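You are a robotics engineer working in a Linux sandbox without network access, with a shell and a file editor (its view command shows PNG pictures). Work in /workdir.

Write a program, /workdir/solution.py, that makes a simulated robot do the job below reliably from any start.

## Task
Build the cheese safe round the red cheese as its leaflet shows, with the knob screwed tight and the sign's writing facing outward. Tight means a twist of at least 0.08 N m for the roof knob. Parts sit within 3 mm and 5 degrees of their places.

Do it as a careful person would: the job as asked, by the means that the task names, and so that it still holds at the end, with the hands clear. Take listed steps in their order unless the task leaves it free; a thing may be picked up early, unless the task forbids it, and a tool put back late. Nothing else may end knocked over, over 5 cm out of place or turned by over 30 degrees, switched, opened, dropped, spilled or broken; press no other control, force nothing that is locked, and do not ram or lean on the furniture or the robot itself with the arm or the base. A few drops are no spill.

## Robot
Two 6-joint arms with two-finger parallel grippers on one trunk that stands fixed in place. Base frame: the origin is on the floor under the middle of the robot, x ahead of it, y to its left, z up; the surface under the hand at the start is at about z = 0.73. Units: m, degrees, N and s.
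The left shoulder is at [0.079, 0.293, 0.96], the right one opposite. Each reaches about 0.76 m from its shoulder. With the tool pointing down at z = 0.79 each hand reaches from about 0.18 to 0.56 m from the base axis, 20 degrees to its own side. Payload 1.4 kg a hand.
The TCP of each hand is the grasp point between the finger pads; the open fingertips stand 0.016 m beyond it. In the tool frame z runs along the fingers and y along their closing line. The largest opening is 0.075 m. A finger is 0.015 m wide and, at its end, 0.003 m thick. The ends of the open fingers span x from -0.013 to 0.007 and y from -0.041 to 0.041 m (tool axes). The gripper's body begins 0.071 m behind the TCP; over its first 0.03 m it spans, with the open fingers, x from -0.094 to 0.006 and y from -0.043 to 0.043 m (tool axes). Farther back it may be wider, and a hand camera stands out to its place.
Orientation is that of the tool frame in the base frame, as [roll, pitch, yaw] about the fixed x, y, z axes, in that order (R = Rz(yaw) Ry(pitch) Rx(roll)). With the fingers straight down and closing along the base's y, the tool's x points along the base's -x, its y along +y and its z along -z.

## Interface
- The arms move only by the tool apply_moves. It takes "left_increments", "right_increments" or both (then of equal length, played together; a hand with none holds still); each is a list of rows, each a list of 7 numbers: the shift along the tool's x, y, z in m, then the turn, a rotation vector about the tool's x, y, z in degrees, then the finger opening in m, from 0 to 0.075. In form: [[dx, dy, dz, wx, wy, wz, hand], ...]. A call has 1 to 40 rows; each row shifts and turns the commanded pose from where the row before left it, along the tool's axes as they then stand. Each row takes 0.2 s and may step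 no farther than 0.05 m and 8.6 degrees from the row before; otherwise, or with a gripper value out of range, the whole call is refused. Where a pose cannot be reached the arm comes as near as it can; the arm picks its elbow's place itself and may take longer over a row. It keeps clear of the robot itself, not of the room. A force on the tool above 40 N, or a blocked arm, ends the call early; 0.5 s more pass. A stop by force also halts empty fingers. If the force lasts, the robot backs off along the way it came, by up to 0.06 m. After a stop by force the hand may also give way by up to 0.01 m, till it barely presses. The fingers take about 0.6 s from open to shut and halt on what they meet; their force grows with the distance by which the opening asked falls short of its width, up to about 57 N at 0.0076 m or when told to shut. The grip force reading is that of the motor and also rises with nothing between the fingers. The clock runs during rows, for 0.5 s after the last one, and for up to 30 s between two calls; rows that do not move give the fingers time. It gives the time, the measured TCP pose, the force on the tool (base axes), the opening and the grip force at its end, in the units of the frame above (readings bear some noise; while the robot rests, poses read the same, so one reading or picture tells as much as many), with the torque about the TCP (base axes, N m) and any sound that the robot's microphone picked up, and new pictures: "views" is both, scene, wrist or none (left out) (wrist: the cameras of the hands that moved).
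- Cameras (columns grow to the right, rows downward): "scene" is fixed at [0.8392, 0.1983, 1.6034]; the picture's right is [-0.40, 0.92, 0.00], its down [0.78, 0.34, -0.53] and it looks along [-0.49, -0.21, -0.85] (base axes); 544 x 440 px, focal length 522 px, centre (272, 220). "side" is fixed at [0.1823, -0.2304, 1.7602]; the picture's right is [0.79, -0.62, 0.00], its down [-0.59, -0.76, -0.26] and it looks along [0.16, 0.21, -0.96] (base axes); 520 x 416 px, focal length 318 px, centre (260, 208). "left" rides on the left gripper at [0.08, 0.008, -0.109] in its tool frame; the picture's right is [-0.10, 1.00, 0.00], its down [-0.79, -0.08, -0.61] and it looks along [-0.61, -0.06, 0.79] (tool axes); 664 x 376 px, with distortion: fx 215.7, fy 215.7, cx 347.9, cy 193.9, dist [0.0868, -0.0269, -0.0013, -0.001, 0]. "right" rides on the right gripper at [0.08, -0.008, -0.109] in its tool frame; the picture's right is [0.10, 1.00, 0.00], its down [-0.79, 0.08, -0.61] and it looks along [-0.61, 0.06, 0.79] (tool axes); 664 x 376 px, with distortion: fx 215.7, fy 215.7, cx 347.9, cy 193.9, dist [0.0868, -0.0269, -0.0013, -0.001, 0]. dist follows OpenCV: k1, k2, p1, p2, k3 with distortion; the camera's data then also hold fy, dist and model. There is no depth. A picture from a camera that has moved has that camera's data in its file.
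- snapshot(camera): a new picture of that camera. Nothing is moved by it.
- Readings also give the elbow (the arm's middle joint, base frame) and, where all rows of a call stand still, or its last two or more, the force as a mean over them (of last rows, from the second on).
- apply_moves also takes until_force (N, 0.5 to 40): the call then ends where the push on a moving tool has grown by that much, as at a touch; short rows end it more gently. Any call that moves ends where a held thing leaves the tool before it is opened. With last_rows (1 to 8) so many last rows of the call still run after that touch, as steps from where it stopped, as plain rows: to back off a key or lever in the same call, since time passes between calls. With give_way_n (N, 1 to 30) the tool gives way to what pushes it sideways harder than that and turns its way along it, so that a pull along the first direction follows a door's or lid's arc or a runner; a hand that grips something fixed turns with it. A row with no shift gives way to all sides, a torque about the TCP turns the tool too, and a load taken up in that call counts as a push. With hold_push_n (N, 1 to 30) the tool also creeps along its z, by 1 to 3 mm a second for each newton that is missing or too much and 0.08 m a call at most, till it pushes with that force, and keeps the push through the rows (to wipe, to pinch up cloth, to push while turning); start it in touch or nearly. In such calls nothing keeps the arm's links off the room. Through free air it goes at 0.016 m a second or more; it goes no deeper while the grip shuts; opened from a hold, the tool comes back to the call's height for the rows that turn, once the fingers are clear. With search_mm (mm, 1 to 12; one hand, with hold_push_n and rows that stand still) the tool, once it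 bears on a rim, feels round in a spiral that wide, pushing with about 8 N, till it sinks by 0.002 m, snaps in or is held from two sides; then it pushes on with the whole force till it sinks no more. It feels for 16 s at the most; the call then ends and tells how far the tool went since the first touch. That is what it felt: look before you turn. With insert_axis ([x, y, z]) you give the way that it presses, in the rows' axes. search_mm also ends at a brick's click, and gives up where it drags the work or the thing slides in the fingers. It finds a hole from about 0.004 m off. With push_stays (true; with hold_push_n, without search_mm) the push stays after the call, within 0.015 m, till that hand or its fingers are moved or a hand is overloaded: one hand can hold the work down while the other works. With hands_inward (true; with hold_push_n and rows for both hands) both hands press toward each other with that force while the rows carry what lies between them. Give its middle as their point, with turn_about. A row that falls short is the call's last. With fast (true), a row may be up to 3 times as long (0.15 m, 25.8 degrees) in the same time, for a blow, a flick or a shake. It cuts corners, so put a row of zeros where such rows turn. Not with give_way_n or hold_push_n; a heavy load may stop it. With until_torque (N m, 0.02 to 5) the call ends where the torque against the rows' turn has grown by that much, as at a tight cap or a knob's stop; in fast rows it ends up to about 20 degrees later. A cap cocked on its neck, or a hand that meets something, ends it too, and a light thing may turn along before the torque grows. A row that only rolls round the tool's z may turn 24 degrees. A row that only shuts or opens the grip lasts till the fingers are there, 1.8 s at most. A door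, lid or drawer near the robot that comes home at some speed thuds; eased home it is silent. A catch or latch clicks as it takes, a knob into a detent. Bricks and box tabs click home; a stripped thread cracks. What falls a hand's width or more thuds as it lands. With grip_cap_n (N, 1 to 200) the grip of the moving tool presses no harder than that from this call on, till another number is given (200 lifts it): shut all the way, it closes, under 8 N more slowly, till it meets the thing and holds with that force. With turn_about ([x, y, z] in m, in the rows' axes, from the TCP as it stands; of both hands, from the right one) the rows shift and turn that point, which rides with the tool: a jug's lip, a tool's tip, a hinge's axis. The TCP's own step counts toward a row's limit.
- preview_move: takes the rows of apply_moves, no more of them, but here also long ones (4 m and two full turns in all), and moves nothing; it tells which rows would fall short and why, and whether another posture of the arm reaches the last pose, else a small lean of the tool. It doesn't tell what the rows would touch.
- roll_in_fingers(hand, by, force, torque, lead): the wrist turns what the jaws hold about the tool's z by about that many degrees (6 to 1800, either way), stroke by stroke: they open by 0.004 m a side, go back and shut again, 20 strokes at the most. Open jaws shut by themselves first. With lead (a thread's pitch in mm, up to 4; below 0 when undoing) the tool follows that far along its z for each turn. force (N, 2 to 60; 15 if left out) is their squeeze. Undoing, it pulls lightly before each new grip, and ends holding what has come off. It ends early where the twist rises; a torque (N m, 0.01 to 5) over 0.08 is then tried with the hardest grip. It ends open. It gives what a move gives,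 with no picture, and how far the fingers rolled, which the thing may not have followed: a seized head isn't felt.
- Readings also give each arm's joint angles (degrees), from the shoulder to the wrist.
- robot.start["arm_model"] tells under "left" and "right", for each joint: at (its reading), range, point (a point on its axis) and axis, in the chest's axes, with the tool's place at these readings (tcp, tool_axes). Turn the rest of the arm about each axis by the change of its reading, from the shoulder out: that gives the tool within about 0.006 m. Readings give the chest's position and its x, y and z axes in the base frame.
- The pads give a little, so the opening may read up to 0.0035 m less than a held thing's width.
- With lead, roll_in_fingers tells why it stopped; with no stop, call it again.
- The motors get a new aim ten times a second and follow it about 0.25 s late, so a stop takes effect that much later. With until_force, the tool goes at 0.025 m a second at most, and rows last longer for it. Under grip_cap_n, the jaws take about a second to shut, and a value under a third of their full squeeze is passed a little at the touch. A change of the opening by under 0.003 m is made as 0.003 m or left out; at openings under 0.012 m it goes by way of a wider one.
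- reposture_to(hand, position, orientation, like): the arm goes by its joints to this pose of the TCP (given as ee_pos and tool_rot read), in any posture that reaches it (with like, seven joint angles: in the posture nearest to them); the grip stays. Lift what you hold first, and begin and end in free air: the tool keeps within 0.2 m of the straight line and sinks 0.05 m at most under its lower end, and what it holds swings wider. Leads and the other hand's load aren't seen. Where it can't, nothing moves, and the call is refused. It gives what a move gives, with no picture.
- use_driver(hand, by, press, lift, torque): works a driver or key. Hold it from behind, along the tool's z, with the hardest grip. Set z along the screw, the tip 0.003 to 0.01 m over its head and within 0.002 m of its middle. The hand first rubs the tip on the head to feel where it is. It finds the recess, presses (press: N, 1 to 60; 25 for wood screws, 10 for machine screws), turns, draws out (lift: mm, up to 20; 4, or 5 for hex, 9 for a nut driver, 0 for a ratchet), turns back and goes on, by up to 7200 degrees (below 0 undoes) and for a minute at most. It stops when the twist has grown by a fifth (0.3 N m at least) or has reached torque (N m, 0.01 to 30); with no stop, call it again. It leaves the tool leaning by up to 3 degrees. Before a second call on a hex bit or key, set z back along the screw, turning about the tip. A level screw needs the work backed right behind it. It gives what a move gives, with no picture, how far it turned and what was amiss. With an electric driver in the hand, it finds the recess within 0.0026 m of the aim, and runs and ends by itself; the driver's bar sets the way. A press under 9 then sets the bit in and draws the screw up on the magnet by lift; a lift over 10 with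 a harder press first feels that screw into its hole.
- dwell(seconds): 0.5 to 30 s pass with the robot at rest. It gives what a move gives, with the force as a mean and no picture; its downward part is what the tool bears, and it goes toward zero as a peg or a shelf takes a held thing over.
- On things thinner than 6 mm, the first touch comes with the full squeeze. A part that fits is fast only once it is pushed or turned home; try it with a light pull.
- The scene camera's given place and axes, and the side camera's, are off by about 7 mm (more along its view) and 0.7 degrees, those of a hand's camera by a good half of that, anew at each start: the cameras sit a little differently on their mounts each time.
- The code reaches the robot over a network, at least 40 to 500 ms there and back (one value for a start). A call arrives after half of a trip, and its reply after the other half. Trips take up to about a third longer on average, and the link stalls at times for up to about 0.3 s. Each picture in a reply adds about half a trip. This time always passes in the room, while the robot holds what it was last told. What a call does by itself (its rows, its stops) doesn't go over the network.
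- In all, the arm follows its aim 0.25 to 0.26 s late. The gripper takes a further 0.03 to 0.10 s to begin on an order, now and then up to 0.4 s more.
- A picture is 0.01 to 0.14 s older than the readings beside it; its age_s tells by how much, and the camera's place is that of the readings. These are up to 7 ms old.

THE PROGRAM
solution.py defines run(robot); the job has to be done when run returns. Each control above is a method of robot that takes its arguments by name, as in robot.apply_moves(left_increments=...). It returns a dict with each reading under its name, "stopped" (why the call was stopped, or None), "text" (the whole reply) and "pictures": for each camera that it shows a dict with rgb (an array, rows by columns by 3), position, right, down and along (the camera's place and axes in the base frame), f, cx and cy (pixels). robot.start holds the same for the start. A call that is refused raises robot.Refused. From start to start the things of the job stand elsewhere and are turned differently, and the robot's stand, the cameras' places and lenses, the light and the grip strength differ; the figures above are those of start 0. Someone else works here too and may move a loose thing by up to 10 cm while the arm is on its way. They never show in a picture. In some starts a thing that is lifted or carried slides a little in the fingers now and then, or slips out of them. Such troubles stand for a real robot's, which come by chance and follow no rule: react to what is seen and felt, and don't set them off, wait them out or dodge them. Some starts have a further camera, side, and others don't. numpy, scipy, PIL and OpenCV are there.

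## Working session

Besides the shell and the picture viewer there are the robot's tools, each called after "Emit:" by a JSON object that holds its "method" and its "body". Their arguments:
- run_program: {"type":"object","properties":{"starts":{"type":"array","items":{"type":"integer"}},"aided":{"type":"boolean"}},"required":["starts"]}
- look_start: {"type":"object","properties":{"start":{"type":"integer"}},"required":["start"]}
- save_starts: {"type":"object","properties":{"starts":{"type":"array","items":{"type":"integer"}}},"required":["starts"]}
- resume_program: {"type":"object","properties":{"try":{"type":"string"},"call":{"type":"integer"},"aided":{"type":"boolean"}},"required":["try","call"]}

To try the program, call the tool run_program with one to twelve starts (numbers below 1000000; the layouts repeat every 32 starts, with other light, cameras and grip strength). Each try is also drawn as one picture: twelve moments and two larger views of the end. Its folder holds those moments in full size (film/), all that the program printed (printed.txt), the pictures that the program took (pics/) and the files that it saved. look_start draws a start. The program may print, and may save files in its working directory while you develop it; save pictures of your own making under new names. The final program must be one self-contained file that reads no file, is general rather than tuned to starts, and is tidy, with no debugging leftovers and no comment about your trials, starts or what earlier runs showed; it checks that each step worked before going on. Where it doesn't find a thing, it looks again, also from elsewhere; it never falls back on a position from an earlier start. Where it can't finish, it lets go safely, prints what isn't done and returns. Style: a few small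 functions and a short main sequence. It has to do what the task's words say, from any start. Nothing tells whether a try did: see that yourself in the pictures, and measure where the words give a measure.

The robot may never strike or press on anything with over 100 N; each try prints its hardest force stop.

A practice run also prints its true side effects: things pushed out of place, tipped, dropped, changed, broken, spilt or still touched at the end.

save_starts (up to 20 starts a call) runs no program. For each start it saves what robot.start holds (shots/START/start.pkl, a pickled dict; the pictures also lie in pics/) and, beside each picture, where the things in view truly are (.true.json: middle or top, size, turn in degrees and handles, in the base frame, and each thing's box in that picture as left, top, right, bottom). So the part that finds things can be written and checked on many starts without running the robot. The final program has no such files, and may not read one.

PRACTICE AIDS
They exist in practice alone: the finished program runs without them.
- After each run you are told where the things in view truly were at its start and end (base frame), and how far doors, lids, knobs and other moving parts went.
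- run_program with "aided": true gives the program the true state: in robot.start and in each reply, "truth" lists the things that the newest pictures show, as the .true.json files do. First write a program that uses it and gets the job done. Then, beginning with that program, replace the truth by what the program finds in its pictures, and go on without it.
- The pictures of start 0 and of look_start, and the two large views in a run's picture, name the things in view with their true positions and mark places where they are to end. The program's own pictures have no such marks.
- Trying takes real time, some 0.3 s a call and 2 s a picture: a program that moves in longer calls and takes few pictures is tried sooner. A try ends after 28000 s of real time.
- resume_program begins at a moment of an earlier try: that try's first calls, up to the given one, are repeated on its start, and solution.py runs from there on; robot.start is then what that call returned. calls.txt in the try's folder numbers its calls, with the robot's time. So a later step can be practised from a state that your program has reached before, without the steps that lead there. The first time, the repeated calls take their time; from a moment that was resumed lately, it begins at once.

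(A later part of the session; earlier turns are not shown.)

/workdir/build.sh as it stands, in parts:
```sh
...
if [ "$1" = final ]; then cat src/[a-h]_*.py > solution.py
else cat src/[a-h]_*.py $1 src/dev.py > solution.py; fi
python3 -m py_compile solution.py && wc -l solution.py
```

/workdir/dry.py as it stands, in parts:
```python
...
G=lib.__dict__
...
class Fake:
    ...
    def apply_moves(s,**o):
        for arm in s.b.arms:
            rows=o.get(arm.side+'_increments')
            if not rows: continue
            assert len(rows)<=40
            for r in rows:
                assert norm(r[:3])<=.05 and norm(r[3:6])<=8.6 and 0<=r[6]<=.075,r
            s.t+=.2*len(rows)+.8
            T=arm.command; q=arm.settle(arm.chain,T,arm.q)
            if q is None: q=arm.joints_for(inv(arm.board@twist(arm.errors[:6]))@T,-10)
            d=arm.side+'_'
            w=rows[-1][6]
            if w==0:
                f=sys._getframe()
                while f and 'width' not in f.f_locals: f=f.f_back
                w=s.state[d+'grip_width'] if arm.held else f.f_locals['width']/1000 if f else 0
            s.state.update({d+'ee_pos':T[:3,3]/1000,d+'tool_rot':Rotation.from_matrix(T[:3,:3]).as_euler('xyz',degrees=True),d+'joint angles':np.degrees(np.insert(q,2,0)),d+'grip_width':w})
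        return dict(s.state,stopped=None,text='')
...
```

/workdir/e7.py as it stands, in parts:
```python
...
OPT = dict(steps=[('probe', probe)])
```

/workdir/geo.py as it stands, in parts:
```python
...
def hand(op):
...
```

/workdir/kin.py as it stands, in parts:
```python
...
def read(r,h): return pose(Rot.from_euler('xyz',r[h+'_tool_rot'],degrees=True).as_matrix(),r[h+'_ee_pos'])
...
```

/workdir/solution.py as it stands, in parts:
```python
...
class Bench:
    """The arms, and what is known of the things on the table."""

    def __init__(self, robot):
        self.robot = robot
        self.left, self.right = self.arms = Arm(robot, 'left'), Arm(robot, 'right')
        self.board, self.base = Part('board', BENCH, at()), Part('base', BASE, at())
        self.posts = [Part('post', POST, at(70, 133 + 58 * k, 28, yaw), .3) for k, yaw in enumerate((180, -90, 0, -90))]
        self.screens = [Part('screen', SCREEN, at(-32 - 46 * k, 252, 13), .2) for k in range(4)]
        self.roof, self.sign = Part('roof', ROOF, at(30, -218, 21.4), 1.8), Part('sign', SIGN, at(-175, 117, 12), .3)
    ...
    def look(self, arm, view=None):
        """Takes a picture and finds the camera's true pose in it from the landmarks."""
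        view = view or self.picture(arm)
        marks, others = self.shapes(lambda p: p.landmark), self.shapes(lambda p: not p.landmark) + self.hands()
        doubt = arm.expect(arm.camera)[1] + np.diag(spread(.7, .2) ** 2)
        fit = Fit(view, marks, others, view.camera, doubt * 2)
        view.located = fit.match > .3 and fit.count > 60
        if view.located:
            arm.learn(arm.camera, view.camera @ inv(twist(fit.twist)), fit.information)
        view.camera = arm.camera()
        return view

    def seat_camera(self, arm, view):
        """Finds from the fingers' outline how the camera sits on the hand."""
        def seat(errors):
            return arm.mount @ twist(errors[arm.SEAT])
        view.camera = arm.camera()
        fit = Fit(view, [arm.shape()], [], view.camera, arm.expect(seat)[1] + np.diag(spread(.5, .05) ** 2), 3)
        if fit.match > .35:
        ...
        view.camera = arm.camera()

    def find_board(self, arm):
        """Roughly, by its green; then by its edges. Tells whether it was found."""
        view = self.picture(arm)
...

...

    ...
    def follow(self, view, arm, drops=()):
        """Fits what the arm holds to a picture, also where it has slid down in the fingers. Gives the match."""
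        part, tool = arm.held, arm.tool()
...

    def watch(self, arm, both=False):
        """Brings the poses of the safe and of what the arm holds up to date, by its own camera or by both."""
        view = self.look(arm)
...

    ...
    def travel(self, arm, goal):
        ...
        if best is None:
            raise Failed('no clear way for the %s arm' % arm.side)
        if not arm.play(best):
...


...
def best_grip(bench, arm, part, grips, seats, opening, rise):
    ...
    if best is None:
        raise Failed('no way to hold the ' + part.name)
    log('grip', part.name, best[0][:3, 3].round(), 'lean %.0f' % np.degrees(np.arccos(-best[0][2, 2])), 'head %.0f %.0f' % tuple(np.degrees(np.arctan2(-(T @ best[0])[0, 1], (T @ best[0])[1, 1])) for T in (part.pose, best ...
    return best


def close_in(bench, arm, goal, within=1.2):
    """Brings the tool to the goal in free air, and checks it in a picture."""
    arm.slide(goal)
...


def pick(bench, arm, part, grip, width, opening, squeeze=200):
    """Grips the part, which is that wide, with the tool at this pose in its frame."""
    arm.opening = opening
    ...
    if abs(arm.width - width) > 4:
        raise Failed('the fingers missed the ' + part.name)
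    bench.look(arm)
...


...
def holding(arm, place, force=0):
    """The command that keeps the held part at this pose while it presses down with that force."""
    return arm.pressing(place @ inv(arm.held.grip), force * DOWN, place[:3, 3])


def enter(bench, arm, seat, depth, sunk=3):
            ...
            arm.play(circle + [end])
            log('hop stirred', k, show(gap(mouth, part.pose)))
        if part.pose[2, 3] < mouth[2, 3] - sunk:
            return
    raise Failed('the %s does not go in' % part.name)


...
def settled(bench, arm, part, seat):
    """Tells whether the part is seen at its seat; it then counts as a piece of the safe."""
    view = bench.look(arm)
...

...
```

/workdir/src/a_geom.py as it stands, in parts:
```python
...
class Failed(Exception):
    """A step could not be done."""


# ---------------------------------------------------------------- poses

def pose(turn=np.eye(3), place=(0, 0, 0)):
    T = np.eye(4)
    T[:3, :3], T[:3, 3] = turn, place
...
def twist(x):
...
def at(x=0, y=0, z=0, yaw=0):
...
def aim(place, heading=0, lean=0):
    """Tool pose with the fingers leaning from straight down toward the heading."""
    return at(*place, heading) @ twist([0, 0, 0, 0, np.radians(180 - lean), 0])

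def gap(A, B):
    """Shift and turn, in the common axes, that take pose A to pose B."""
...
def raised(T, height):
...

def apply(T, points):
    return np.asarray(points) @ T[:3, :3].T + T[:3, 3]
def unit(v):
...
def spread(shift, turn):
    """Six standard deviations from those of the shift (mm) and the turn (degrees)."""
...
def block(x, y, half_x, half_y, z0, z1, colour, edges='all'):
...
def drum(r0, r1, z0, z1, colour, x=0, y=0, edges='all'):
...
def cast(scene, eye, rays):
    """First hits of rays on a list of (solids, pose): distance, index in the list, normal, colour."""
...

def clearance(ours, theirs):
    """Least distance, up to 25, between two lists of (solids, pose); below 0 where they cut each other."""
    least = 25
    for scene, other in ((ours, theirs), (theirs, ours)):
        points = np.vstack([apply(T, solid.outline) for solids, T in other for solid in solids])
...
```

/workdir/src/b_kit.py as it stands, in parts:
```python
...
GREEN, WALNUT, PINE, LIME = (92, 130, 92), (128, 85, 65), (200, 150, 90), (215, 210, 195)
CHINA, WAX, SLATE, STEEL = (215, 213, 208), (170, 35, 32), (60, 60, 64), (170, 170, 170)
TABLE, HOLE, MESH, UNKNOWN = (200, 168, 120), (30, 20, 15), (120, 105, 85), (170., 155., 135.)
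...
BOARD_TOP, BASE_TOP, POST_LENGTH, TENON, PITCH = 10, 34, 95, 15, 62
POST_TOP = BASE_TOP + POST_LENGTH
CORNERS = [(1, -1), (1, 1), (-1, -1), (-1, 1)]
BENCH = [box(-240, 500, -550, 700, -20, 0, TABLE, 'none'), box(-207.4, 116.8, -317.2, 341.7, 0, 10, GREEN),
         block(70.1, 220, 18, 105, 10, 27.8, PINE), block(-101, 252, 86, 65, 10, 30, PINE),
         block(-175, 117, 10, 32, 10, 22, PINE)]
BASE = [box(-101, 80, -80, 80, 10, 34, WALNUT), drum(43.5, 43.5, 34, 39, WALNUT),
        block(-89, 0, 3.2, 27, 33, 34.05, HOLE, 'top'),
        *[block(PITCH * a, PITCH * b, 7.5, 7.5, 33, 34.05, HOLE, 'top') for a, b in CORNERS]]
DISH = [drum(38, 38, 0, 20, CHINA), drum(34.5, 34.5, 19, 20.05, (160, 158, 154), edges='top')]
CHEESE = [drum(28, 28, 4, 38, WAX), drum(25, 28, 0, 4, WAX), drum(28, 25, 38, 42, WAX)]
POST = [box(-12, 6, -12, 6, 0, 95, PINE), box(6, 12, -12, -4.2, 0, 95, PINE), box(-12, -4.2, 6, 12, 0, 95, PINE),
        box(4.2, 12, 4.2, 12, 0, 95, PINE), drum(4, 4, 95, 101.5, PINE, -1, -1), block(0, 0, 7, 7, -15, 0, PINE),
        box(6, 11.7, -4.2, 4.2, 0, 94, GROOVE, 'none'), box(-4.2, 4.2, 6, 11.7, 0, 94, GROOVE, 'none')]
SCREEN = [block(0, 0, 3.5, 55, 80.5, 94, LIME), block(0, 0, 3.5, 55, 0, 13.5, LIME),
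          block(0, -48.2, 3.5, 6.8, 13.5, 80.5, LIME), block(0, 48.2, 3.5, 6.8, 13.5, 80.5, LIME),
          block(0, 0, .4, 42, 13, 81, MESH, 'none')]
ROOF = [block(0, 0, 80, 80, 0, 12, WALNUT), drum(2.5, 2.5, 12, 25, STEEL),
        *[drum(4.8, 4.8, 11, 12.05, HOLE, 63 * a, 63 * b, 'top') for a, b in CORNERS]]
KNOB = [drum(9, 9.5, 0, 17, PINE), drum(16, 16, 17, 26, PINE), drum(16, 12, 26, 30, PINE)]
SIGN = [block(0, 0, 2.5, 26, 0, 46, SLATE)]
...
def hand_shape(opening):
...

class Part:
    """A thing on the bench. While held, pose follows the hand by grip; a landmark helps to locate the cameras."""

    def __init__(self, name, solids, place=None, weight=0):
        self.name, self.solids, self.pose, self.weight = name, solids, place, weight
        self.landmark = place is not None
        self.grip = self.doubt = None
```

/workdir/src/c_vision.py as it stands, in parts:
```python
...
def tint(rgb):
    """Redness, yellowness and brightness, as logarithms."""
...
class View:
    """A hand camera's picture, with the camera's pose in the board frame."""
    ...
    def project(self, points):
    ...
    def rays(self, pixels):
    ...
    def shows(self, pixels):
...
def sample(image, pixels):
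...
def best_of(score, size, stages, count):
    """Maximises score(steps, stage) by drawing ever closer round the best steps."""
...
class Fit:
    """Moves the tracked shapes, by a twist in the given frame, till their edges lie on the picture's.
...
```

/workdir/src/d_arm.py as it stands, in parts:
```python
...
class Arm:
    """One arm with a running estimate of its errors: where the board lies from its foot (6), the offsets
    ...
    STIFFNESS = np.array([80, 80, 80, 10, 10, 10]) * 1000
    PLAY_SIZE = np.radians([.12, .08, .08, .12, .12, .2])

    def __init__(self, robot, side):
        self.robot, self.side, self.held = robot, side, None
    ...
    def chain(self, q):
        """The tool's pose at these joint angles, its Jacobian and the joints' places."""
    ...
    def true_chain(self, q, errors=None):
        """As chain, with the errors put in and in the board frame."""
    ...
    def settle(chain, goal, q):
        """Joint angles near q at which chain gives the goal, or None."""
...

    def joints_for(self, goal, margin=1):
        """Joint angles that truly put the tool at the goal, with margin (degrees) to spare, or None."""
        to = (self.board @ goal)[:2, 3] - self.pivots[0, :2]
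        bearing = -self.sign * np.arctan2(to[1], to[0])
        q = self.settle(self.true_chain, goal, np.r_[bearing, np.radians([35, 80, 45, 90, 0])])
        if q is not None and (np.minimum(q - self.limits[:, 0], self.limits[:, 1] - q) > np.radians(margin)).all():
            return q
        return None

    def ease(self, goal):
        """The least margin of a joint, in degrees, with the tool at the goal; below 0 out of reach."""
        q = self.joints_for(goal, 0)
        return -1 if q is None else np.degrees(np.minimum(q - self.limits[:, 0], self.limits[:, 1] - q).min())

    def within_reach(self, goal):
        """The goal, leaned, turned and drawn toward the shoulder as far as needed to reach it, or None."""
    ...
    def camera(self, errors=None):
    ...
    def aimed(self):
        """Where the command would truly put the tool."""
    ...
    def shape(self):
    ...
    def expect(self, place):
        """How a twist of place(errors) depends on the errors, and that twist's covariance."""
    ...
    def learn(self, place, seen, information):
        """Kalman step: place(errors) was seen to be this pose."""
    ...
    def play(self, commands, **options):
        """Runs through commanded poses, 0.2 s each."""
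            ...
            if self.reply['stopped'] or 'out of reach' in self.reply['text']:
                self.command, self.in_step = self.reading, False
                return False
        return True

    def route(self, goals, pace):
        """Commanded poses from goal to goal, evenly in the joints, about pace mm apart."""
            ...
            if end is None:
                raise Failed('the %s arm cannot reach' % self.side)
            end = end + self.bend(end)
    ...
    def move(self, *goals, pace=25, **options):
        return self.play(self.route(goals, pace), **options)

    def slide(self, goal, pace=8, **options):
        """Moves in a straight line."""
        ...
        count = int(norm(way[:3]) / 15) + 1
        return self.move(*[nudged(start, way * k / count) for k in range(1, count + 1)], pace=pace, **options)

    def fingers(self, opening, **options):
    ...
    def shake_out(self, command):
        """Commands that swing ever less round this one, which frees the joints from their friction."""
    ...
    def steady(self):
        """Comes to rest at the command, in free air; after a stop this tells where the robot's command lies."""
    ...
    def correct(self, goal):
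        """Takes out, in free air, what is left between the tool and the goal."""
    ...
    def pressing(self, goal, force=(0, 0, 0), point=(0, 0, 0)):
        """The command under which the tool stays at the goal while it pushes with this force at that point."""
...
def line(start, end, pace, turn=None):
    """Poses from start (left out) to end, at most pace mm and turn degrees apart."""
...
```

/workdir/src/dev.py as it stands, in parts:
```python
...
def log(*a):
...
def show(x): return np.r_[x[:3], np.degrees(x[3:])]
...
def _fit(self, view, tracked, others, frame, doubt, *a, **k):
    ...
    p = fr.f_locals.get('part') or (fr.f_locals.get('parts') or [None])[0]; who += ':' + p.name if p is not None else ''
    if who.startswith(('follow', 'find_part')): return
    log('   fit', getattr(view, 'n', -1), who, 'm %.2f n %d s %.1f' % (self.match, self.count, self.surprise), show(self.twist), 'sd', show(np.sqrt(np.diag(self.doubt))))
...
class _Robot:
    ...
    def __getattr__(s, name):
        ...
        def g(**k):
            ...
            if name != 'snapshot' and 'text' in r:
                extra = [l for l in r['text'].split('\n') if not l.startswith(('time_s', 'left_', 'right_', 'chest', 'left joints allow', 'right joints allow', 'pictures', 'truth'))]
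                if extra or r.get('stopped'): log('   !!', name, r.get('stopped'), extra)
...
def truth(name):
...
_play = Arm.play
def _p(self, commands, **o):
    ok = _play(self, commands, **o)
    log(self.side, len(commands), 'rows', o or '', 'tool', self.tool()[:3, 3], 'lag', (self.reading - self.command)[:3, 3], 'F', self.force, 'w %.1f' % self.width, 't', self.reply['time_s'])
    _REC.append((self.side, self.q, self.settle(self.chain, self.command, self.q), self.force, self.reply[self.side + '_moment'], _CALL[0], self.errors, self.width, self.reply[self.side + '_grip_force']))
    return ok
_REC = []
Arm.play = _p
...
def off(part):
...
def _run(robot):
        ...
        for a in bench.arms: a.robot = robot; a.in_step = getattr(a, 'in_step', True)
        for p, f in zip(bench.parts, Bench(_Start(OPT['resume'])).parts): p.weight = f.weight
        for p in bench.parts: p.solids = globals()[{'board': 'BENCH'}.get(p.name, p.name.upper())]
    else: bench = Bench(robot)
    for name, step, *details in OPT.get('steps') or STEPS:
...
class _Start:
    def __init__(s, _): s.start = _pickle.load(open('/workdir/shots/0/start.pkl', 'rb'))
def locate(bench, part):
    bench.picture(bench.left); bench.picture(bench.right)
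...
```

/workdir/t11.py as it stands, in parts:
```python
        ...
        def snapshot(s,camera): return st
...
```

View /workdir/v/a.png

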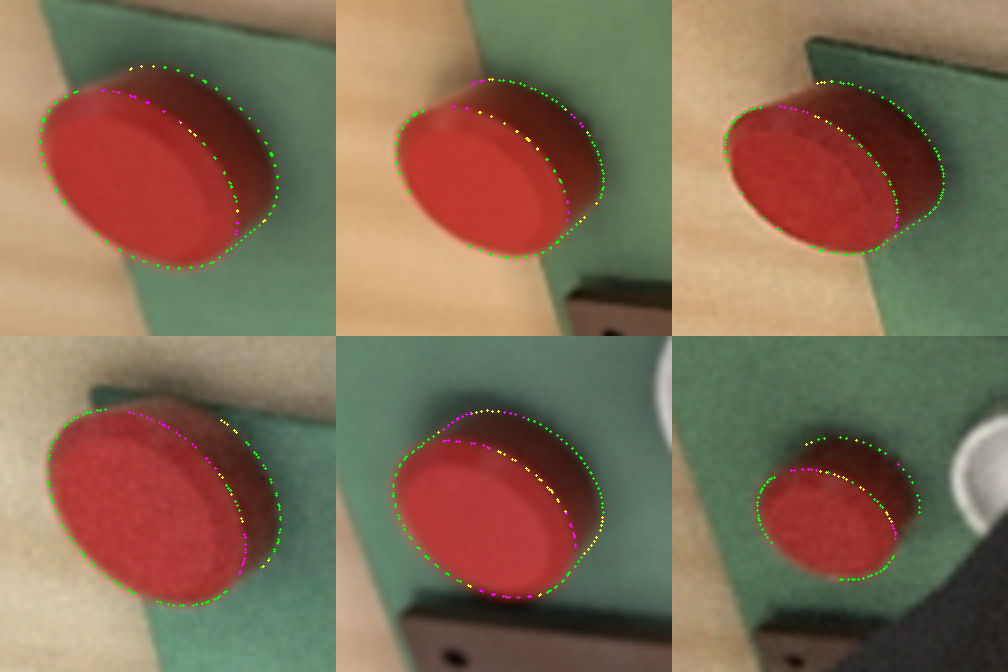

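```bash
cd /workdir && cp -r src src_old && python3 - <<'EOF'
def sub(p, *pairs):
    s=open(p).read()
    for a,b in pairs:
        assert a in s, (p,a)
        s=s.replace(a,b)
    open(p,'w').write(s)
sub('src/a_geom.py',
('''    """A step could not be done."""
''','''    """A step could not be done."""


class Stopped(Failed):
    """The robot ended a move early."""
'''),
('''def apply(T, points):''','''def tipped(angle):
    return twist([0, 0, 0, 0, np.radians(angle), 0])


def tilt(T):
    return np.degrees(np.arccos(np.clip(T[2, 2], -1, 1)))


def apply(T, points):'''),
("at(*place, heading) @ twist([0, 0, 0, 0, np.radians(180 - lean), 0])","at(*place, heading) @ tipped(180 - lean)"),
('''def clearance(ours, theirs):
    """Least distance, up to 25, between two lists of (solids, pose); below 0 where they cut each other."""
    least = 25
''','''def clearance(ours, theirs, least=25):
    """Distance between two lists of (solids, pose), if it is under least; below 0 where they cut each other."""
'''))
s=open('src/b_kit.py').read()
s=s[:s.index('class Part:')]+'''class Part:
    """A thing on the bench. While held, pose follows the hand by grip; a landmark helps to locate the cameras.

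    weight and squeeze are in N; rests are the ways in which it can lie, and wobble is how far (degrees) off them.
    """

    def __init__(self, name, solids, place=None, weight=0, squeeze=200, rests=(at(),), wobble=2):
        self.name, self.solids, self.pose, self.weight, self.squeeze = name, solids, place, weight, squeeze
        self.rests, self.wobble, self.landmark = rests, wobble, place is not None
        self.corners = np.vstack([solid.corners for solid in solids])
        self.middle = (self.corners.min(0) + self.corners.max(0)) / 2
        self.grip = self.doubt = None

    def resting(self, turn, x, y, z):
        """Its pose, turned like this, with its middle over x, y and its lowest point at z."""
        return at(*[x, y] - apply(turn, self.middle)[:2], z - apply(turn, self.corners)[:, 2].min()) @ turn
'''
open('src/b_kit.py','w').write(s)
sub('src/b_kit.py',
("(170, 35, 32)","(150, 50, 44)"),
("DISH = [drum(38, 38, 0, 20, CHINA), drum(34.5, 34.5,","DISH = [drum(36.5, 38, 0, 20, CHINA), drum(33.8, 33.8,"),
("CHEESE = [drum(28, 28, 4, 38, WAX), drum(25, 28, 0, 4, WAX), drum(28, 25, 38, 42, WAX)]","CHEESE = [drum(28, 28, 6, 36.5, WAX), drum(23, 28, 0, 6, WAX), drum(28, 23, 36.5, 42, WAX)]"),
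("""block(-175, 117, 10, 32, 10, 22, PINE)]""","""block(-175, 117, 10, 32, 10, 22, PINE)]"""))
sub('src/d_arm.py',
('''    PLAY_SIZE = np.radians([.12, .08, .08, .12, .12, .2])
''','''    PLAY_SIZE = np.radians([.12, .08, .08, .12, .12, .2])
    BALLS, RADII = np.array([[90, 0, -121], [-40, 0, -180], [-32, 0, -48]]), np.array([32, 48, 76])
'''),
('''    def joints_for(self, goal, margin=1):
        """Joint angles that truly put the tool at the goal, with margin (degrees) to spare, or None."""
''','''    def margin(self, q):
        """The least of the joints' margins (degrees) and of the room (mm) between the hand and the trunk's beam."""
        x, _, z = apply(self.chain(q)[0], self.BALLS).T
        beam = np.hypot(np.maximum(x - 143, 0), np.maximum(abs(z - 822) - 26, 0)) - self.RADII
        return min(np.degrees(np.minimum(q - self.limits[:, 0], self.limits[:, 1] - q).min()), beam.min())

    def joints_for(self, goal, margin=1):
        """Joint angles that truly put the tool at the goal, with this margin to spare, or None."""
'''),
('''        if q is not None and (np.minimum(q - self.limits[:, 0], self.limits[:, 1] - q) > np.radians(margin)).all():
            return q
        return None
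''','''        return q if q is not None and self.margin(q) > margin else None
'''),
('''        """The least margin of a joint, in degrees, with the tool at the goal; below 0 out of reach."""
        q = self.joints_for(goal, 0)
        return -1 if q is None else np.degrees(np.minimum(q - self.limits[:, 0], self.limits[:, 1] - q).min())
''','''        """The margin with the tool at the goal; below 0 out of reach."""
        q = self.joints_for(goal, 0)
        return -1 if q is None else self.margin(q)
'''),
('''                self.command, self.in_step = self.reading, False
                return False
        return True
''','''                self.command, self.in_step = self.reading, False
                raise Stopped('the %s arm was stopped' % self.side)
'''),
("        return self.play(self.route(goals, pace), **options)","        self.play(self.route(goals, pace), **options)"),
("        return self.move(*[nudged","        self.move(*[nudged"))
EOF
cat > src/e_bench.py <<'EOF'

# ---------------------------------------------------------------- looking

GRIPPED, SLID = spread([1, .5, 1], [.5, .7, .7]), spread([3, .7, 3], [.7, 4, 1])


class Bench:
    """The arms, and what is known of the things on the table."""

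    def __init__(self, robot):
        self.robot = robot
        self.left, self.right = self.arms = Arm(robot, 'left'), Arm(robot, 'right')
        self.board, self.base = Part('board', BENCH, at()), Part('base', BASE, at())
        self.posts = [Part('post', POST, at(70, 133 + 58 * k, 28, yaw), .3) for k, yaw in enumerate((180, -90, 0, -90))]
        self.screens = [Part('screen', SCREEN, at(-32 - 46 * k, 252, 13), .2) for k in range(4)]
        self.roof, self.sign = Part('roof', ROOF, at(30, -218, 21.4), 1.8), Part('sign', SIGN, at(-175, 117, 12), .3)
        self.dish = Part('dish', DISH, weight=.6, wobble=3)
        self.cheese = Part('cheese', CHEESE, weight=1, squeeze=4.5, wobble=8)
        self.knob = Part('knob', KNOB, weight=.1, squeeze=20, rests=[at(), tipped(69)])
        self.parts = [self.board, self.base, self.dish, self.cheese, *self.posts, *self.screens, self.roof, self.knob, self.sign]
        self.safe = [self.base]

    def other(self, arm):
        return self.right if arm is self.left else self.left

    def shapes(self, test=lambda part: True):
        return [(part.solids, part.pose) for part in self.parts if part.pose is not None and test(part)]

    def hands(self):
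        return [arm.shape() for arm in self.arms]

    def all_but(self, *parts):
        return self.hands() + self.shapes(lambda p: p not in parts)

    def picture(self, arm):
        return View(self.robot.snapshot(camera=arm.side)['pictures'][arm.side], arm.camera())

    def look(self, arm, view=None):
        """Takes a picture and finds the camera's true pose in it from the landmarks."""
        view = view or self.picture(arm)
        marks, others = self.shapes(lambda p: p.landmark), self.shapes(lambda p: not p.landmark) + self.hands()
        doubt = arm.expect(arm.camera)[1] + np.diag(spread(.7, .2) ** 2)
        fit = Fit(view, marks, others, view.camera, doubt * 2)
        view.located = fit.match > .3 and fit.count > 60
        if view.located:
            arm.learn(arm.camera, view.camera @ inv(twist(fit.twist)), fit.information)
        view.camera = arm.camera()
        return view

    def seat_camera(self, arm, view):
        """Finds from the fingers' outline how the camera sits on the hand."""
        def seat(errors):
            return arm.mount @ twist(errors[arm.SEAT])
        view.camera = arm.camera()
        fit = Fit(view, [arm.shape()], [], view.camera, arm.expect(seat)[1] + np.diag(spread(.5, .05) ** 2), 3)
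        if fit.match > .35:
            arm.learn(seat, seat(arm.errors) @ inv(twist(fit.twist)), fit.information / 4)
        view.camera = arm.camera()

    def find_board(self, arm):
        """Roughly, by its green; then by its edges. Tells whether it was found."""
        view = self.picture(arm)
        self.seat_camera(arm, view)
        colour = tint(cv2.blur(view.rgb, (3, 3)))
        green = np.where((colour[..., 0] < -.06) & (colour[..., 1] > .08), 1, -1).astype(np.float32)
        grid = np.mgrid[:len(green):4, :green.shape[1]:4][::-1].transpose(1, 2, 0).astype(float)
        hidden = cast(self.hands(), view.camera[:3, 3], view.rays(grid.reshape(-1, 2)))[1].reshape(grid.shape[:2]) >= 0
        green *= cv2.resize((~hidden & view.shows(grid)).astype(np.float32), green.shape[::-1])
        spots = np.mgrid[-255:165:12, -380:400:12, 10:11].reshape(3, -1).T
        seen = cast(self.shapes(), view.camera[:3, 3], unit(spots - view.camera[:3, 3]))[3]
        expected = np.where(seen[:, 1] > seen[:, 0], 1, -.6)
        local, root = apply(inv(view.camera), spots), np.linalg.cholesky(arm.expect(arm.camera)[1])

        def score(steps, stage):
            twists = steps @ root.T
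            points = (local - twists[:, None, :3]) @ Rotation.from_rotvec(twists[:, 3:]).as_matrix()
            soft = cv2.GaussianBlur(green, (0, 0), 1 + 10 * .7 ** stage)
            values = cv2.remap(soft, view.project(points).astype(np.float32), None, cv2.INTER_LINEAR)
            return (values * expected).mean(1) - .001 * (steps ** 2).sum(1)
        view.camera = view.camera @ twist(root @ best_of(score, 6, 12, 500))
        pivot = pose(place=(-50, 0, 10))
        fit = Fit(view, self.shapes(), [(arm.shape()[0], view.camera @ inv(arm.camera()) @ arm.tool())], pivot, spread(5, 1.5))
        if fit.match > .42 and fit.count > 200:
            arm.learn(arm.camera, inv(fit.move) @ view.camera, np.diag(spread(1.5, .3) ** -2))
            view.camera = arm.camera()
            return self.look(arm, view).located
        return False

    def patches(self, view, part):
        """The likeliest places on the table where the picture shows the part's colour, each with its strength."""
        spots = np.mgrid[-260:140:3, -480:480:3, 0:1][..., 0].transpose(1, 2, 0) + [0, 0, 10 + .6 * np.ptp(part.corners, axis=0).min()]
        pixels, eye, own = view.pixels(spots), view.camera[:3, 3], tint(part.solids[0].colour)
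        _, which, _, known = [a.reshape(*spots.shape[:2], -1) for a in cast(self.all_but(part), eye, unit(spots.reshape(-1, 3) - eye))]
        seen, colour = view.shows(pixels) & ~np.isin(which[..., 0], (0, 1)), tint(sample(view.rgb, pixels))
        board = colour[seen & (known == GREEN).all(-1)]
        if len(board) < 100:
            return
        miss = (colour - np.median(board, 0) - .85 * (own - tint(np.array(GREEN)))) / [.05 + .2 * own[0], .06, .4]
        like = np.exp(-.5 * (miss ** 2).sum(-1)) * seen * (norm((tint(known) - own)[..., :2], axis=-1) > .1)
        size = max(solid.radius for solid in part.solids) / 6
        blobs = cv2.GaussianBlur(like, (0, 0), size) - cv2.GaussianBlur(like, (0, 0), 3 * size)
        for _ in range(3):
            k = np.unravel_index(blobs.argmax(), blobs.shape)
            if blobs[k] > .15:
                yield spots[k], blobs[k]
            blobs[norm(spots - spots[k], axis=-1) < 12 * size] = 0

    def supports(self, part, x, y):
        """The heights of what lies under this place or just beside it."""
        scene = self.shapes(lambda p: p is not part)
        return {round(500 - cast(scene, np.array([x + d, y + d, 500]), DOWN[None])[0].clip(0, 500)[0]) for d in (-6, 6)}

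    def search(self, view, part):
        """Searches the whole picture for a loose part. Tells whether it was found."""
        turns = [at(yaw=yaw) @ rest for rest in part.rests for yaw in range(0, 360 if tilt(rest) else 1, 30)]
        best, most, others = None, .8, self.all_but(part)
        for spot, strength in self.patches(view, part):
            for z in self.supports(part, *spot[:2]):
                for turn in turns:
                    guess = part.resting(turn, *spot[:2], z)
                    doubt = spread([7, 7, .4 * part.wobble], [part.wobble, part.wobble, 12])
                    fit = Fit(view, [(part.solids, guess)], others, at(*spot), doubt, 2)
                    merit = fit.match * fit.count / (fit.count + 12) + strength - .04 * (tilt(turn) > 0)
                    if merit > most:
                        best, most = fit.move @ guess, merit
        if best is not None:
            part.pose, part.landmark = best, False
        log('search', part.name, 'merit %.2f' % most, best is not None and (best[:3, 3], tilt(best), off(part)))
        return best is not None

    def refit(self, view, parts, doubt, least=.3):
        """Fits parts that move as one to a picture, by a twist about the first one's middle. Gives the fit, or None."""
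        frame = at(*apply(parts[0].pose, parts[0].middle))
        fit = Fit(view, [(p.solids, p.pose) for p in parts], self.all_but(*parts), frame, doubt, 2.5)
        if fit.match < least:
            return None
        for part in parts:
            part.pose = fit.move @ part.pose
        return fit

    def sees(self, view, part):
        """Tells whether the part is still about where it was, and notes where exactly."""
        doubt = spread([1, 1, .3], .5) if part.landmark else spread([4, 4, 3], [part.wobble, part.wobble, 5])
        return self.refit(view, [part], doubt, .45) is not None

    def follow(self, view, arm, drops=()):
        """Fits what the arm holds to a picture, also where it has slid down in the fingers. Gives the match."""
        part, tool = arm.held, arm.tool()
        guesses = [(part.pose, part.doubt)] + [(raised(part.pose, -drop), SLID) for drop in drops]
        fits = [Fit(view, [(part.solids, T)], self.all_but(part), tool, doubt, 2.5) for T, doubt in guesses]
        k = np.argmax([fit.match - .04 * (k > 0) for k, fit in enumerate(fits)])
        if fits[k].match > .4 and fits[k].count > 30:
            part.pose, part.doubt = fits[k].move @ guesses[k][0], fits[k].doubt + np.diag(GRIPPED ** 2) / 9
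            part.grip = inv(tool) @ part.pose
        return fits[k].match

    def watch(self, arm, both=False):
        """Brings the poses of the safe and of what the arm holds up to date, by its own camera or by both."""
        view = self.look(arm)
        self.refit(view, self.safe, spread([.7, .7, .1], [.05, .05, .3]))
        match = self.follow(view, arm, (0, 6, 12, 18))
        if both:
            view = self.look(self.other(arm))
            fit = Fit(view, self.shapes(lambda p: p in self.safe), self.all_but(*self.safe), self.base.pose, spread(1, .3), 2.5)
            if fit.match > .3:
                view.camera = inv(fit.move) @ view.camera
                self.follow(view, arm)
        return match

    def room(self, arm, tool, opening=None, but=()):
        """How clear the hand, with what it holds, would be of the things on the table."""
        ours = [(hand_shape(round(arm.width if opening is None else opening)), tool)]
        if arm.held:
            ours.append((arm.held.solids, tool @ arm.held.grip))
        return clearance(ours, self.shapes(lambda p: p is not arm.held and p not in but))

    def ways(self, arm, start, goal):
        """Lists of poses from the start to the goal: direct, then ever higher, then with the fingers drawn back first."""
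        for back in (0, 14):
            for height in (0, 100, 140, 180, 220, 260, 300):
                up, down = ([arm.within_reach(raised(T, z - T[2, 3])) for z in np.arange(height, T[2, 3] + 10, -30)] + [T] * (back > 0)
                            for T in (start @ at(z=-back), goal @ at(z=-back)))
                yield [T for T in up[::-1] + down if T is not None and arm.ease(T) > 0] + [goal]

    def travel(self, arm, goal):
        """Goes to the goal by the first way that is clear of the things, the other hand and the trunk."""
        def room(q):
            tool = arm.true_chain(q)[0]
            apart = clearance([(arm.shape()[0], tool)], [self.other(arm).shape()], 60) - 40
            return min(self.room(arm, tool), apart, 15 if arm.margin(q) > -1 else -1)
        start, end = arm.settle(arm.chain, arm.command, arm.q), None if goal is None else arm.joints_for(goal, 0)
        if end is None:
            raise Failed('the %s arm cannot reach' % arm.side)
        wanted = min(room(start), room(end)) - 2
        best, most = None, min(wanted, 4) - .1
        for way in self.ways(arm, arm.aimed(), goal):
            commands, q, least = arm.route(way, 32), start, wanted
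            for command in commands:
                q = arm.settle(arm.chain, command, q)
                least = min(least, room(q))
                if least <= most:
                    break
            else:
                best, most = commands, least
                if least >= wanted:
                    break
        if best is None:
            raise Failed('no clear way for the %s arm' % arm.side)
        arm.play(best)
EOF
cat > src/f_hands.py <<'EOF'


# ---------------------------------------------------------------- handling

SPIRAL = [(0, 0)] * 2 + [(.55 * k ** .5 * np.cos(2.4 * k), .55 * k ** .5 * np.sin(2.4 * k)) for k in range(2, 26)]
VIEWPOINTS = [(-190, -260), (-190, 130), (-190, -60), (-60, 190), (-60, -330), (-170, 300), (-40, -100), (-170, -400)]
ROUND = range(0, 360, 20)


def stand_by(bench, arm, *busy):
    """Puts the arm aside of these poses of the other hand, where its camera sees the safe."""
    x, y = bench.base.pose[:2, 3]
    aside = max([225] + [arm.sign * (T[1, 3] - y) + 200 for T in busy])
    goal = arm.within_reach(aim((x - 40, y + arm.sign * aside, 160), -30 * arm.sign, 35))
    if goal is None or norm(gap(arm.tool(), goal)[:3]) > 35:
        arm.opening = 0
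        bench.travel(arm, goal)


def locate(bench, part):
    """Finds a loose part: from where the hands are, then from elsewhere."""
    part.pose, part.landmark = None, False
    if any(bench.search(bench.look(arm), part) for arm in bench.arms):
        return
    for x, y in VIEWPOINTS:
        arm = bench.left if y > 0 else bench.right
        goal = arm.within_reach(aim((x, y, 210), 0, 5))
        if goal is not None:
            if norm(gap(bench.other(arm).tool(), goal)[:2]) < 220:
                stand_by(bench, bench.other(arm), goal)
            arm.opening = 75
            bench.travel(arm, goal)
            if bench.search(bench.look(arm), part):
                return
    raise Failed('the %s is not found' % part.name)


def best_grip(bench, arms, part, grips, seats, opening, rise):
    """The arm (rather the first), the tool pose in the part's frame and the seat that are easiest to reach and most clear."""
    known = {}

    def merit(arm, T, rise):
        key = arm.side, rise, (T.round(2) + 0).tobytes()
        if key not in known:
            ease = min(arm.ease(T), arm.ease(raised(T, rise)))
            room = bench.room(arm, T, opening, [part]) if ease > 2 else -1
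            known[key] = min(ease, 16) + 2 * min(room, 10) - .1 * abs(180 - tilt(T)) if room > 1.5 else -99
        return known[key]
    best, least = None, -99
    for arm in arms:
        for grip in grips:
            here = merit(arm, part.pose @ grip, 40)
            for seat in seats if here > least else ():
                there = merit(arm, seat @ grip, rise)
                both = min(here, there) + .01 * (here + there) - 1e-3 * np.degrees(norm(gap(part.pose, seat)[3:]))
                if both > least and there > -99:
                    best, least = (arm, grip, seat), both
        least += 8 * (best is not None)
    log('grip', part.name, *(best[0].side, best[1][:3, 3].round(), 'lean %.0f' % (180 - tilt(best[1])), 'head %.0f %.0f' % tuple(np.degrees(np.arctan2(-(T @ best[1])[0, 1], (T @ best[1])[1, 1])) for T in (part.pose, best[2])), 'merit %.0f' % (least - 8 * (len(arms) - list(arms).index(best[0])))) if best else ())
    return best


def close_in(bench, arm, goal, within=1.2):
    """Brings the tool to the goal in free air, and checks it in a picture."""
    arm.slide(goal)
    arm.steady()
    view = bench.look(arm)
    if norm(gap(arm.tool(), goal)[:3]) > within:
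        arm.correct(goal)
    return view


def pick(bench, arm, part, grip, width):
    """Grips the part, which is that wide, with the tool at this pose in its frame."""
    arm.opening = min(width + 20, 75)
    for _ in range(3):
        hover = raised(part.pose @ grip, 40)
        bench.travel(arm, hover)
        if not bench.sees(bench.look(arm), part):
            raise Failed('the %s is not where it was' % part.name)
        log('hover', part.name, show(gap(hover, raised(part.pose @ grip, 40))), off(part))
        if norm(gap(hover, part.pose @ grip)[:2]) < 5:
            break
    close_in(bench, arm, part.pose @ grip)
    arm.fingers(0, grip_cap_n=part.squeeze)
    log('gripped', part.name, arm.width)
    if not max(width - 4, 1) < arm.width < width + 4:
        raise Failed('the fingers missed the ' + part.name)
    bench.look(arm)
    arm.held, part.landmark, part.doubt, part.width = part, False, GRIPPED, arm.width
    part.grip = inv(arm.tool()) @ part.pose
    arm.slide(raised(arm.aimed(), 35), pace=6)
    bench.watch(arm)


def holding(arm, place, force=0):
    """The command that keeps the held part at this pose while it presses down with that force."""
    return arm.pressing(place @ inv(arm.held.grip), force * DOWN, place[:3, 3])


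def enter(bench, arm, host, seat, depth):
    """Hops round with the held part till it sinks into the mouth of its seat (in the host's frame), depth above it."""
    part = arm.held
    bench.travel(arm, raised(host.pose @ seat, depth + 14) @ inv(part.grip))
    for k, (x, y) in enumerate(SPIRAL):
        if k % 3 == 0:
            arm.play(line(arm.command, holding(arm, raised(host.pose @ seat, depth + 11)), 8))
            arm.steady()
            bench.watch(arm, both=True)
        mouth = host.pose @ at(x, y, depth) @ seat
        top, low, end = holding(arm, raised(mouth, 11)), holding(arm, raised(mouth, -3)), holding(arm, raised(mouth, -3), 1.5)
        arm.play(line(arm.command, top, 8) + arm.shake_out(top) + line(top, low, 3) + line(low, end, 4))
        log('hop', k, show(gap(mouth, part.pose)), off(part))
        if depth and part.pose[2, 3] > mouth[2, 3] - 3:
            circle = [holding(arm, at(3.5 * np.cos(a), 3.5 * np.sin(a), -3) @ mouth, 1) for a in np.arange(0, 10, .8)]
            arm.play(circle + [end])
            log('hop stirred', k, show(gap(mouth, part.pose)))
        if not depth or part.pose[2, 3] < mouth[2, 3] - 3:
            return
    raise Failed('the %s does not go in' % part.name)


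def press_home(arm, home, force):
    """Slides the held part down to this pose and presses it home."""
    way = [holding(arm, T, 2.5) for T in line(arm.held.pose, home, 5)]
    arm.play(line(arm.command, way[0], 5) + way[1:] + line(way[-1], holding(arm, home, force), 6))
    log('pressed', show(gap(home, arm.held.pose)), off(arm.held))
    arm.play(line(arm.command, holding(arm, home, 1), 10))


def let_go(arm, rise):
    arm.held = None
    arm.fingers(min(arm.width + 21, 75))
    arm.slide(raised(arm.tool(), rise))


def carry(bench, part, arms, grips, width, host, seats, depth=0):
    """Takes the part to the easiest of the seats, given in the host's frame and that deep. Gives the arm and the seat."""
    plan = best_grip(bench, arms, part, grips, [host.pose @ seat for seat in seats], min(width + 20, 75), depth + 16)
    if plan is None:
        raise Awkward('no way to hold the ' + part.name)
    arm, grip, home = plan
    seat = inv(host.pose) @ home
    stand_by(bench, bench.other(arm), part.pose @ grip, home @ grip)
    pick(bench, arm, part, grip, width)
    enter(bench, arm, host, seat, depth)
    if depth:
        press_home(arm, host.pose @ seat, 5)
    let_go(arm, min(depth + 30, 40))
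    return arm, seat


def settled(bench, arm, part, seat, within=2.5):
    """Tells whether the part is seen at its seat; it then counts as a piece of the safe."""
    view = bench.look(arm)
    bench.refit(view, bench.safe, spread([2, 2, .1], [.05, .05, 1]))
    part.pose = home = bench.base.pose @ seat
    fit = bench.refit(view, [part], spread([1.5, 1.5, 3], 1.5), .35)
    log('settled', part.name, fit and fit.match, show(gap(home, part.pose)), off(part))
    if fit and norm(fit.twist[:3]) < within and norm(fit.twist[3:]) < np.radians(3.5):
        part.landmark = True
        bench.safe.append(part)
        return True
    return False


def install(bench, part, arms, grips, width, seats, depth=0):
    """Fits a part to the safe and checks that it sits there."""
    if not part.landmark:
        locate(bench, part)
    arm, seat = carry(bench, part, arms, grips, width, bench.base, seats, depth)
    if not settled(bench, arm, part, seat):
        log('the %s is not seated' % part.name); part.landmark = True; bench.safe.append(part)
EOF
cat > src/g_steps.py <<'EOF'


# ---------------------------------------------------------------- the steps

def survey(bench):
    """Finds the board with both cameras, then the loose parts."""
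    for arm in bench.arms:
        for x, y, z in ((-140, 170, 230), (-170, 120, 280), (-90, 200, 260), (-180, 220, 200)):
            arm.move(aim((x, 30 + y * arm.sign, z), -15 * arm.sign, 15))
            if bench.find_board(arm):
                break
        else:
            raise Failed('the board is not found')
    for part in (bench.cheese, bench.dish, bench.knob):
        locate(bench, part)


def fit_dish(bench):
    grips = [at(yaw=yaw) @ aim((0, 36 * side, 11), 0, lean) @ at(z=-16) for lean in range(5, 41, 5) for side in (-1, 1) for yaw in ROUND]
    install(bench, bench.dish, bench.arms[::-1], grips, 4, [at(z=BASE_TOP, yaw=yaw) for yaw in ROUND], 5)


def fit_cheese(bench):
    grips = [aim((0, 0, 27), heading, lean) @ at(z=-6) for lean in range(-10, 41, 5) for heading in ROUND]
    install(bench, bench.cheese, bench.arms[::-1], grips, 55, [at(z=BASE_TOP + 4, yaw=yaw) for yaw in ROUND])


def drag(bench):
    """The shift of the base that lets the left arm reach all round it, and leaves room for the hand at its front."""
    shoulder = bench.left.true_chain(bench.left.q)[2][1]
    far, way = apply(bench.base.pose, [PITCH, -PITCH, 0]) - shoulder, unit(np.array([-.64, .77, 0]))
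    return next((s for s in range(0, 90, 5) if norm((far + s * way)[:2]) < 545 or far[0] + s * way[0] < 422), 90) * way


def knob_grips():
    return [aim((0, 0, 23), heading, lean) for lean in range(-30, 41, 10) for heading in ROUND]


def park_knob(bench):
    """Stands the knob upright and out of the safe's way, if it is not."""
    knob = bench.knob
    x, y = apply(inv(at(*drag(bench)) @ bench.base.pose), knob.pose[:3, 3])[:2]
    if tilt(knob.pose) < 20 and max(-x - 20, abs(y)) > 150:
        return
    seats = [at(x, y, BOARD_TOP, yaw) for x in (-130, -170) for y in (-120, -160) for yaw in ROUND]
    locate(bench, knob)
    arm, _ = carry(bench, knob, bench.arms, knob_grips(), 31, bench.board, seats)
    if not bench.sees(bench.look(arm), knob):
        raise Failed('the knob is lost')


def draw_base(bench):
    """Draws the base toward the left arm by a fingertip in a socket."""
    arm, base, shift = bench.left, bench.base, drag(bench)
    log('drag', shift)
    if norm(shift) < 15:
        return
    stand_by(bench, bench.right)
    arm.opening, way = 0, unit(shift)
    hooks = [aim((-PITCH, PITCH, BASE_TOP - 6), heading, lean) @ at(z=-16) for lean in range(5, 40, 5) for heading in (-45, -20)]
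    hook = base.pose @ best_grip(bench, [arm], base, hooks, [at(*shift) @ base.pose], 0, 25)[1]
    bench.travel(arm, raised(hook, 22))
    close_in(bench, arm, raised(hook, 18))
    arm.slide(hook, pace=4)
    pulls = [arm.pressing(T, 8 * way + 1.5 * DOWN, apply(T, [0, 0, 14])) for T in [hook] + line(hook, at(*shift) @ hook, 5)]
    arm.play(line(arm.command, pulls[0], 4) + pulls[1:])
    shift = apply(arm.tool(), [0, 0, 14]) - apply(hook, [0, 0, 14]) - 3 * way
    log('moved', shift)
    arm.play(line(arm.command, arm.pressing(at(*shift[:2]) @ hook), 8))
    arm.slide(raised(arm.aimed(), 30))
    for part in bench.safe:
        part.pose, part.landmark = at(*shift[:2]) @ part.pose, False
    bench.travel(arm, arm.within_reach(base.pose @ aim((0, 30, 150), -30, 15)))
    if not bench.refit(bench.look(arm), bench.safe, spread([5, 5, .1], [.05, .05, 4])):
        raise Failed('the base is lost')
    for part in bench.safe:
        part.landmark = True
    log('base', show(gap(at(), base.pose)), truth('base'))


def fit_post(bench, k):
    a, b = CORNERS[k]
    grips = [aim((0, 0, 74), heading, lean) for lean in range(10, 76, 5) for heading in (0, 90, 180, 270)]
    install(bench, bench.posts[k], bench.arms, grips, 23, [at(PITCH * a, PITCH * b, BASE_TOP, np.degrees(np.arctan2(b, a)) + 135)], TENON)


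def fit_screen(bench, k):
    seats = [at(yaw=(0, -90, 90, 180)[k]) @ at(PITCH, 0, BASE_TOP, yaw) for yaw in (0, 180)]
    grips = [aim((0, -s * shift, 88), 90 * s, lean) for shift in (0, 18) for lean in range(10, 71, 5) for s in (-1, 1)]
    install(bench, bench.screens[k], bench.arms, grips, 6, seats, POST_LENGTH)


def fit_roof(bench):
    grips = [aim((0, 0, 20.5), heading, lean) @ at(z=-11) for lean in range(5, 51, 5) for heading in (20, 40, 0)]
    install(bench, bench.roof, bench.arms[::-1], grips, 3.5, [at(z=POST_TOP)], 6.5)


def fit_knob(bench):
    install(bench, bench.knob, bench.arms[::-1], knob_grips(), 31, [at(z=POST_TOP + 18, yaw=yaw) for yaw in ROUND], 7)


def sweep(bench, hub):
    """The arm, the lean and the widest run of headings, clockwise, at which a hand reaches this place."""
    best = None, 0, []
    for lean in range(10, 46, 5):
        for arm in bench.arms:
            run = [h for h in range(125, -125, -5) if arm.ease(aim(hub, h, lean)) > 8]
            run = max(np.split(run, np.flatnonzero(np.diff(run) < -5) + 1), key=len)
            if len(run) > len(best[2]) + 1:
                best = arm, lean, run
    return best


def screw_knob(bench):
    """Turns the knob, stroke by stroke, till it is down on the roof and the twist rises."""
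    knob = bench.knob
    arm, lean, run = sweep(bench, apply(knob.pose, [0, 0, 23]))
    log('grip sweep', arm.side, lean, run[0], run[-1])
    knob.landmark, arm.opening = False, 52
    stand_by(bench, bench.other(arm))
    bench.travel(arm, aim(apply(knob.pose, [0, 0, 60]), run[0], lean))
    for stroke in range(OPT.get('strokes', 30)):
        hub = apply(bench.roof.pose, [0, 0, 23 + (inv(bench.roof.pose) @ knob.pose)[2, 3]])
        close_in(bench, arm, aim(hub, run[0], lean))
        arm.fingers(0, grip_cap_n=8)
        try:
            arm.play([arm.pressing(aim(hub, h, lean), 2 * DOWN, hub) for h in run], until_torque=.15)
            stiff = False
        except Stopped:
            stiff = True
        log('hop stroke', stroke, stiff, show(gap(aim(hub, run[-1], lean), arm.tool())), show(gap(arm.reading, arm.command)), arm.reply[arm.side + '_moment'], arm.width)
        if not stiff:
            arm.play(line(arm.command, arm.pressing(aim(hub, run[-1], lean)), 8))
        arm.fingers(52)
        arm.steady()
        for view in (bench.look(arm), bench.look(bench.other(arm))):
            bench.refit(view, bench.safe, spread([1, 1, .1], [.05, .05, 1]))
            bench.refit(view, [knob], spread([.1, .1, 1], .1))
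        log('hop knob', (inv(bench.roof.pose) @ knob.pose)[:3, 3], off(knob), show(gap(at(), bench.base.pose)))
        if stiff and (inv(bench.roof.pose) @ knob.pose)[2, 3] < 13.5:
            break
        arm.play([arm.pressing(aim(hub, h, lean)) for h in run[::-1]])
    arm.slide(raised(arm.tool(), 40))


def fit_sign(bench):
    sign, seat = bench.sign, at(-89, 0, 22)
    grips = [aim((0, 0, 37), 0, lean) @ at(z=-8) for lean in range(45, 66, 5)]
    try:
        install(bench, sign, bench.arms, grips, 51, [seat], 12)
    except Awkward:
        faces = [aim((0, 0, 38), heading, lean) for lean in range(5, 41, 5) for heading in (-90, 90)]
        arm, _ = carry(bench, sign, bench.arms, faces, 4, bench.board, [at(-32, 252, 13)], 17)
        sign.landmark = bench.sees(bench.look(arm), sign)
        install(bench, sign, bench.arms, grips, 51, [seat], 12)


def clear_hands(bench):
    for arm in bench.arms:
        stand_by(bench, arm)
EOF
cat > src/h_main.py <<'EOF'


STEPS = [('looking round', survey), ('dish', fit_dish), ('cheese', fit_cheese), ('parking the knob', park_knob),
         ('drawing the base near', draw_base),
         *[('post %d' % (k + 1), fit_post, k) for k in range(4)],
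         *[('screen %d' % (k + 1), fit_screen, k) for k in range(4)],
         ('roof', fit_roof), ('knob', fit_knob), ('screwing', screw_knob), ('sign', fit_sign), ('clear', clear_hands)]


def run(robot):
    bench = Bench(robot)
    for name, step, *details in STEPS:
        step(bench, *details)
EOF
python3 - <<'EOF'
def sub(p, *pairs):
    s=open(p).read()
    for a,b in pairs:
        assert a in s, (p,a)
        s=s.replace(a,b)
    open(p,'w').write(s)
sub('src/a_geom.py',('''

# ---------------------------------------------------------------- poses
''','''

class Awkward(Failed):
    """No grip takes a part from where it lies to where it is wanted."""


# ---------------------------------------------------------------- poses

DOWN = np.array([0, 0, -1.])

'''))
s=open('src/dev.py').read()
s=s[:s.index('def locate(bench, part):')]
s=s.replace("""    ok = _play(self, commands, **o)
    log(""","""    try: _play(self, commands, **o)
    except Stopped: log('   !! stopped at', self.tool()[:3, 3], 'F', self.force); raise
    log(""").replace("    return ok\n","")
s=s.replace("if who.startswith(('follow', 'find_part')): return","if who.startswith(('follow', 'search')): return")
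s=s.replace("for p, f in zip(bench.parts, Bench(_Start(OPT['resume'])).parts): p.weight = f.weight","for p, f in zip(bench.parts, Bench(_Start(OPT['resume'])).parts): p.__dict__.update({k: v for k, v in f.__dict__.items() if k not in ('pose', 'landmark', 'grip', 'doubt')})")
s=s.replace("        for p in bench.parts: p.solids = globals()[{'board': 'BENCH'}.get(p.name, p.name.upper())]\n","")
open('src/dev.py','w').write(s)
EOF
cat > dry_patch.py <<'EOF'
_pr=Arm.pressing
Arm.pressing=lambda s,goal,force=(0,0,0),point=(0,0,0): _pr(s,goal,np.array(force)*[0,0,.2],point)
def search(bench,view,part):
    c,t=bench.robot.truth[{'knob':'roof knob','dish':'cheese dish','cheese':'waxed cheese truckle'}[part.name]]
    turn=at()
    if t['tilt']: turn=at(yaw=180 if part.name=='knob' else -90 if c[0]>-200 else -135)@tipped(t['tilt'])
    part.pose=getattr(part,'was',None)
    if part.pose is None: part.pose = at(*c)@turn@at(*-part.middle)
    return True
Bench.search=search
_lg=G['let_go']
def lg(arm,rise):
    p=arm.held; p.pose=raised(p.pose,4.5 if p.name in('knob','cheese') else 0); p.was=p.pose; _lg(arm,rise)
G['let_go']=lg
G['off']=lambda p:''; G['OPT']=dict(strokes=1)
Bench.watch=lambda b,a,both=False:(look(b,a),both and look(b,a),1)[2]
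EOF
sed -i "s/s.state.update({d+'ee_pos'/s.state.update({d+'moment':0,d+'ee_pos'/" dry.py
cat > dr.sh <<'EOF'
#!/bin/bash
export OMP_NUM_THREADS=1
python3 /workdir/dry.py "$@" 2>&1 | cut -c1-200 | sed 's/[0-9]\{8,\}//; s/grip \(.\)[a-z]* \(.\)[a-z]* \[[^m]*merit /\1\2/; s/grip sweep//' | tr '\n' ' ' | sed 's/start/\nstart/g; s/  */ /g'; echo
EOF
OMP_NUM_THREADS=1 python3 dry.py 24 2>&1 | tail -30
```

```text
start 24 [ 435. -122.  730.]
   grip dish right [ -1. -36.  27.] lean 5 head -0 -0 merit 27
   gripped dish 4.0
   grip cheese
   FAILED cheese no way to hold the cheese
   sim 34 s, 12 pictures, cpu 29 s
```

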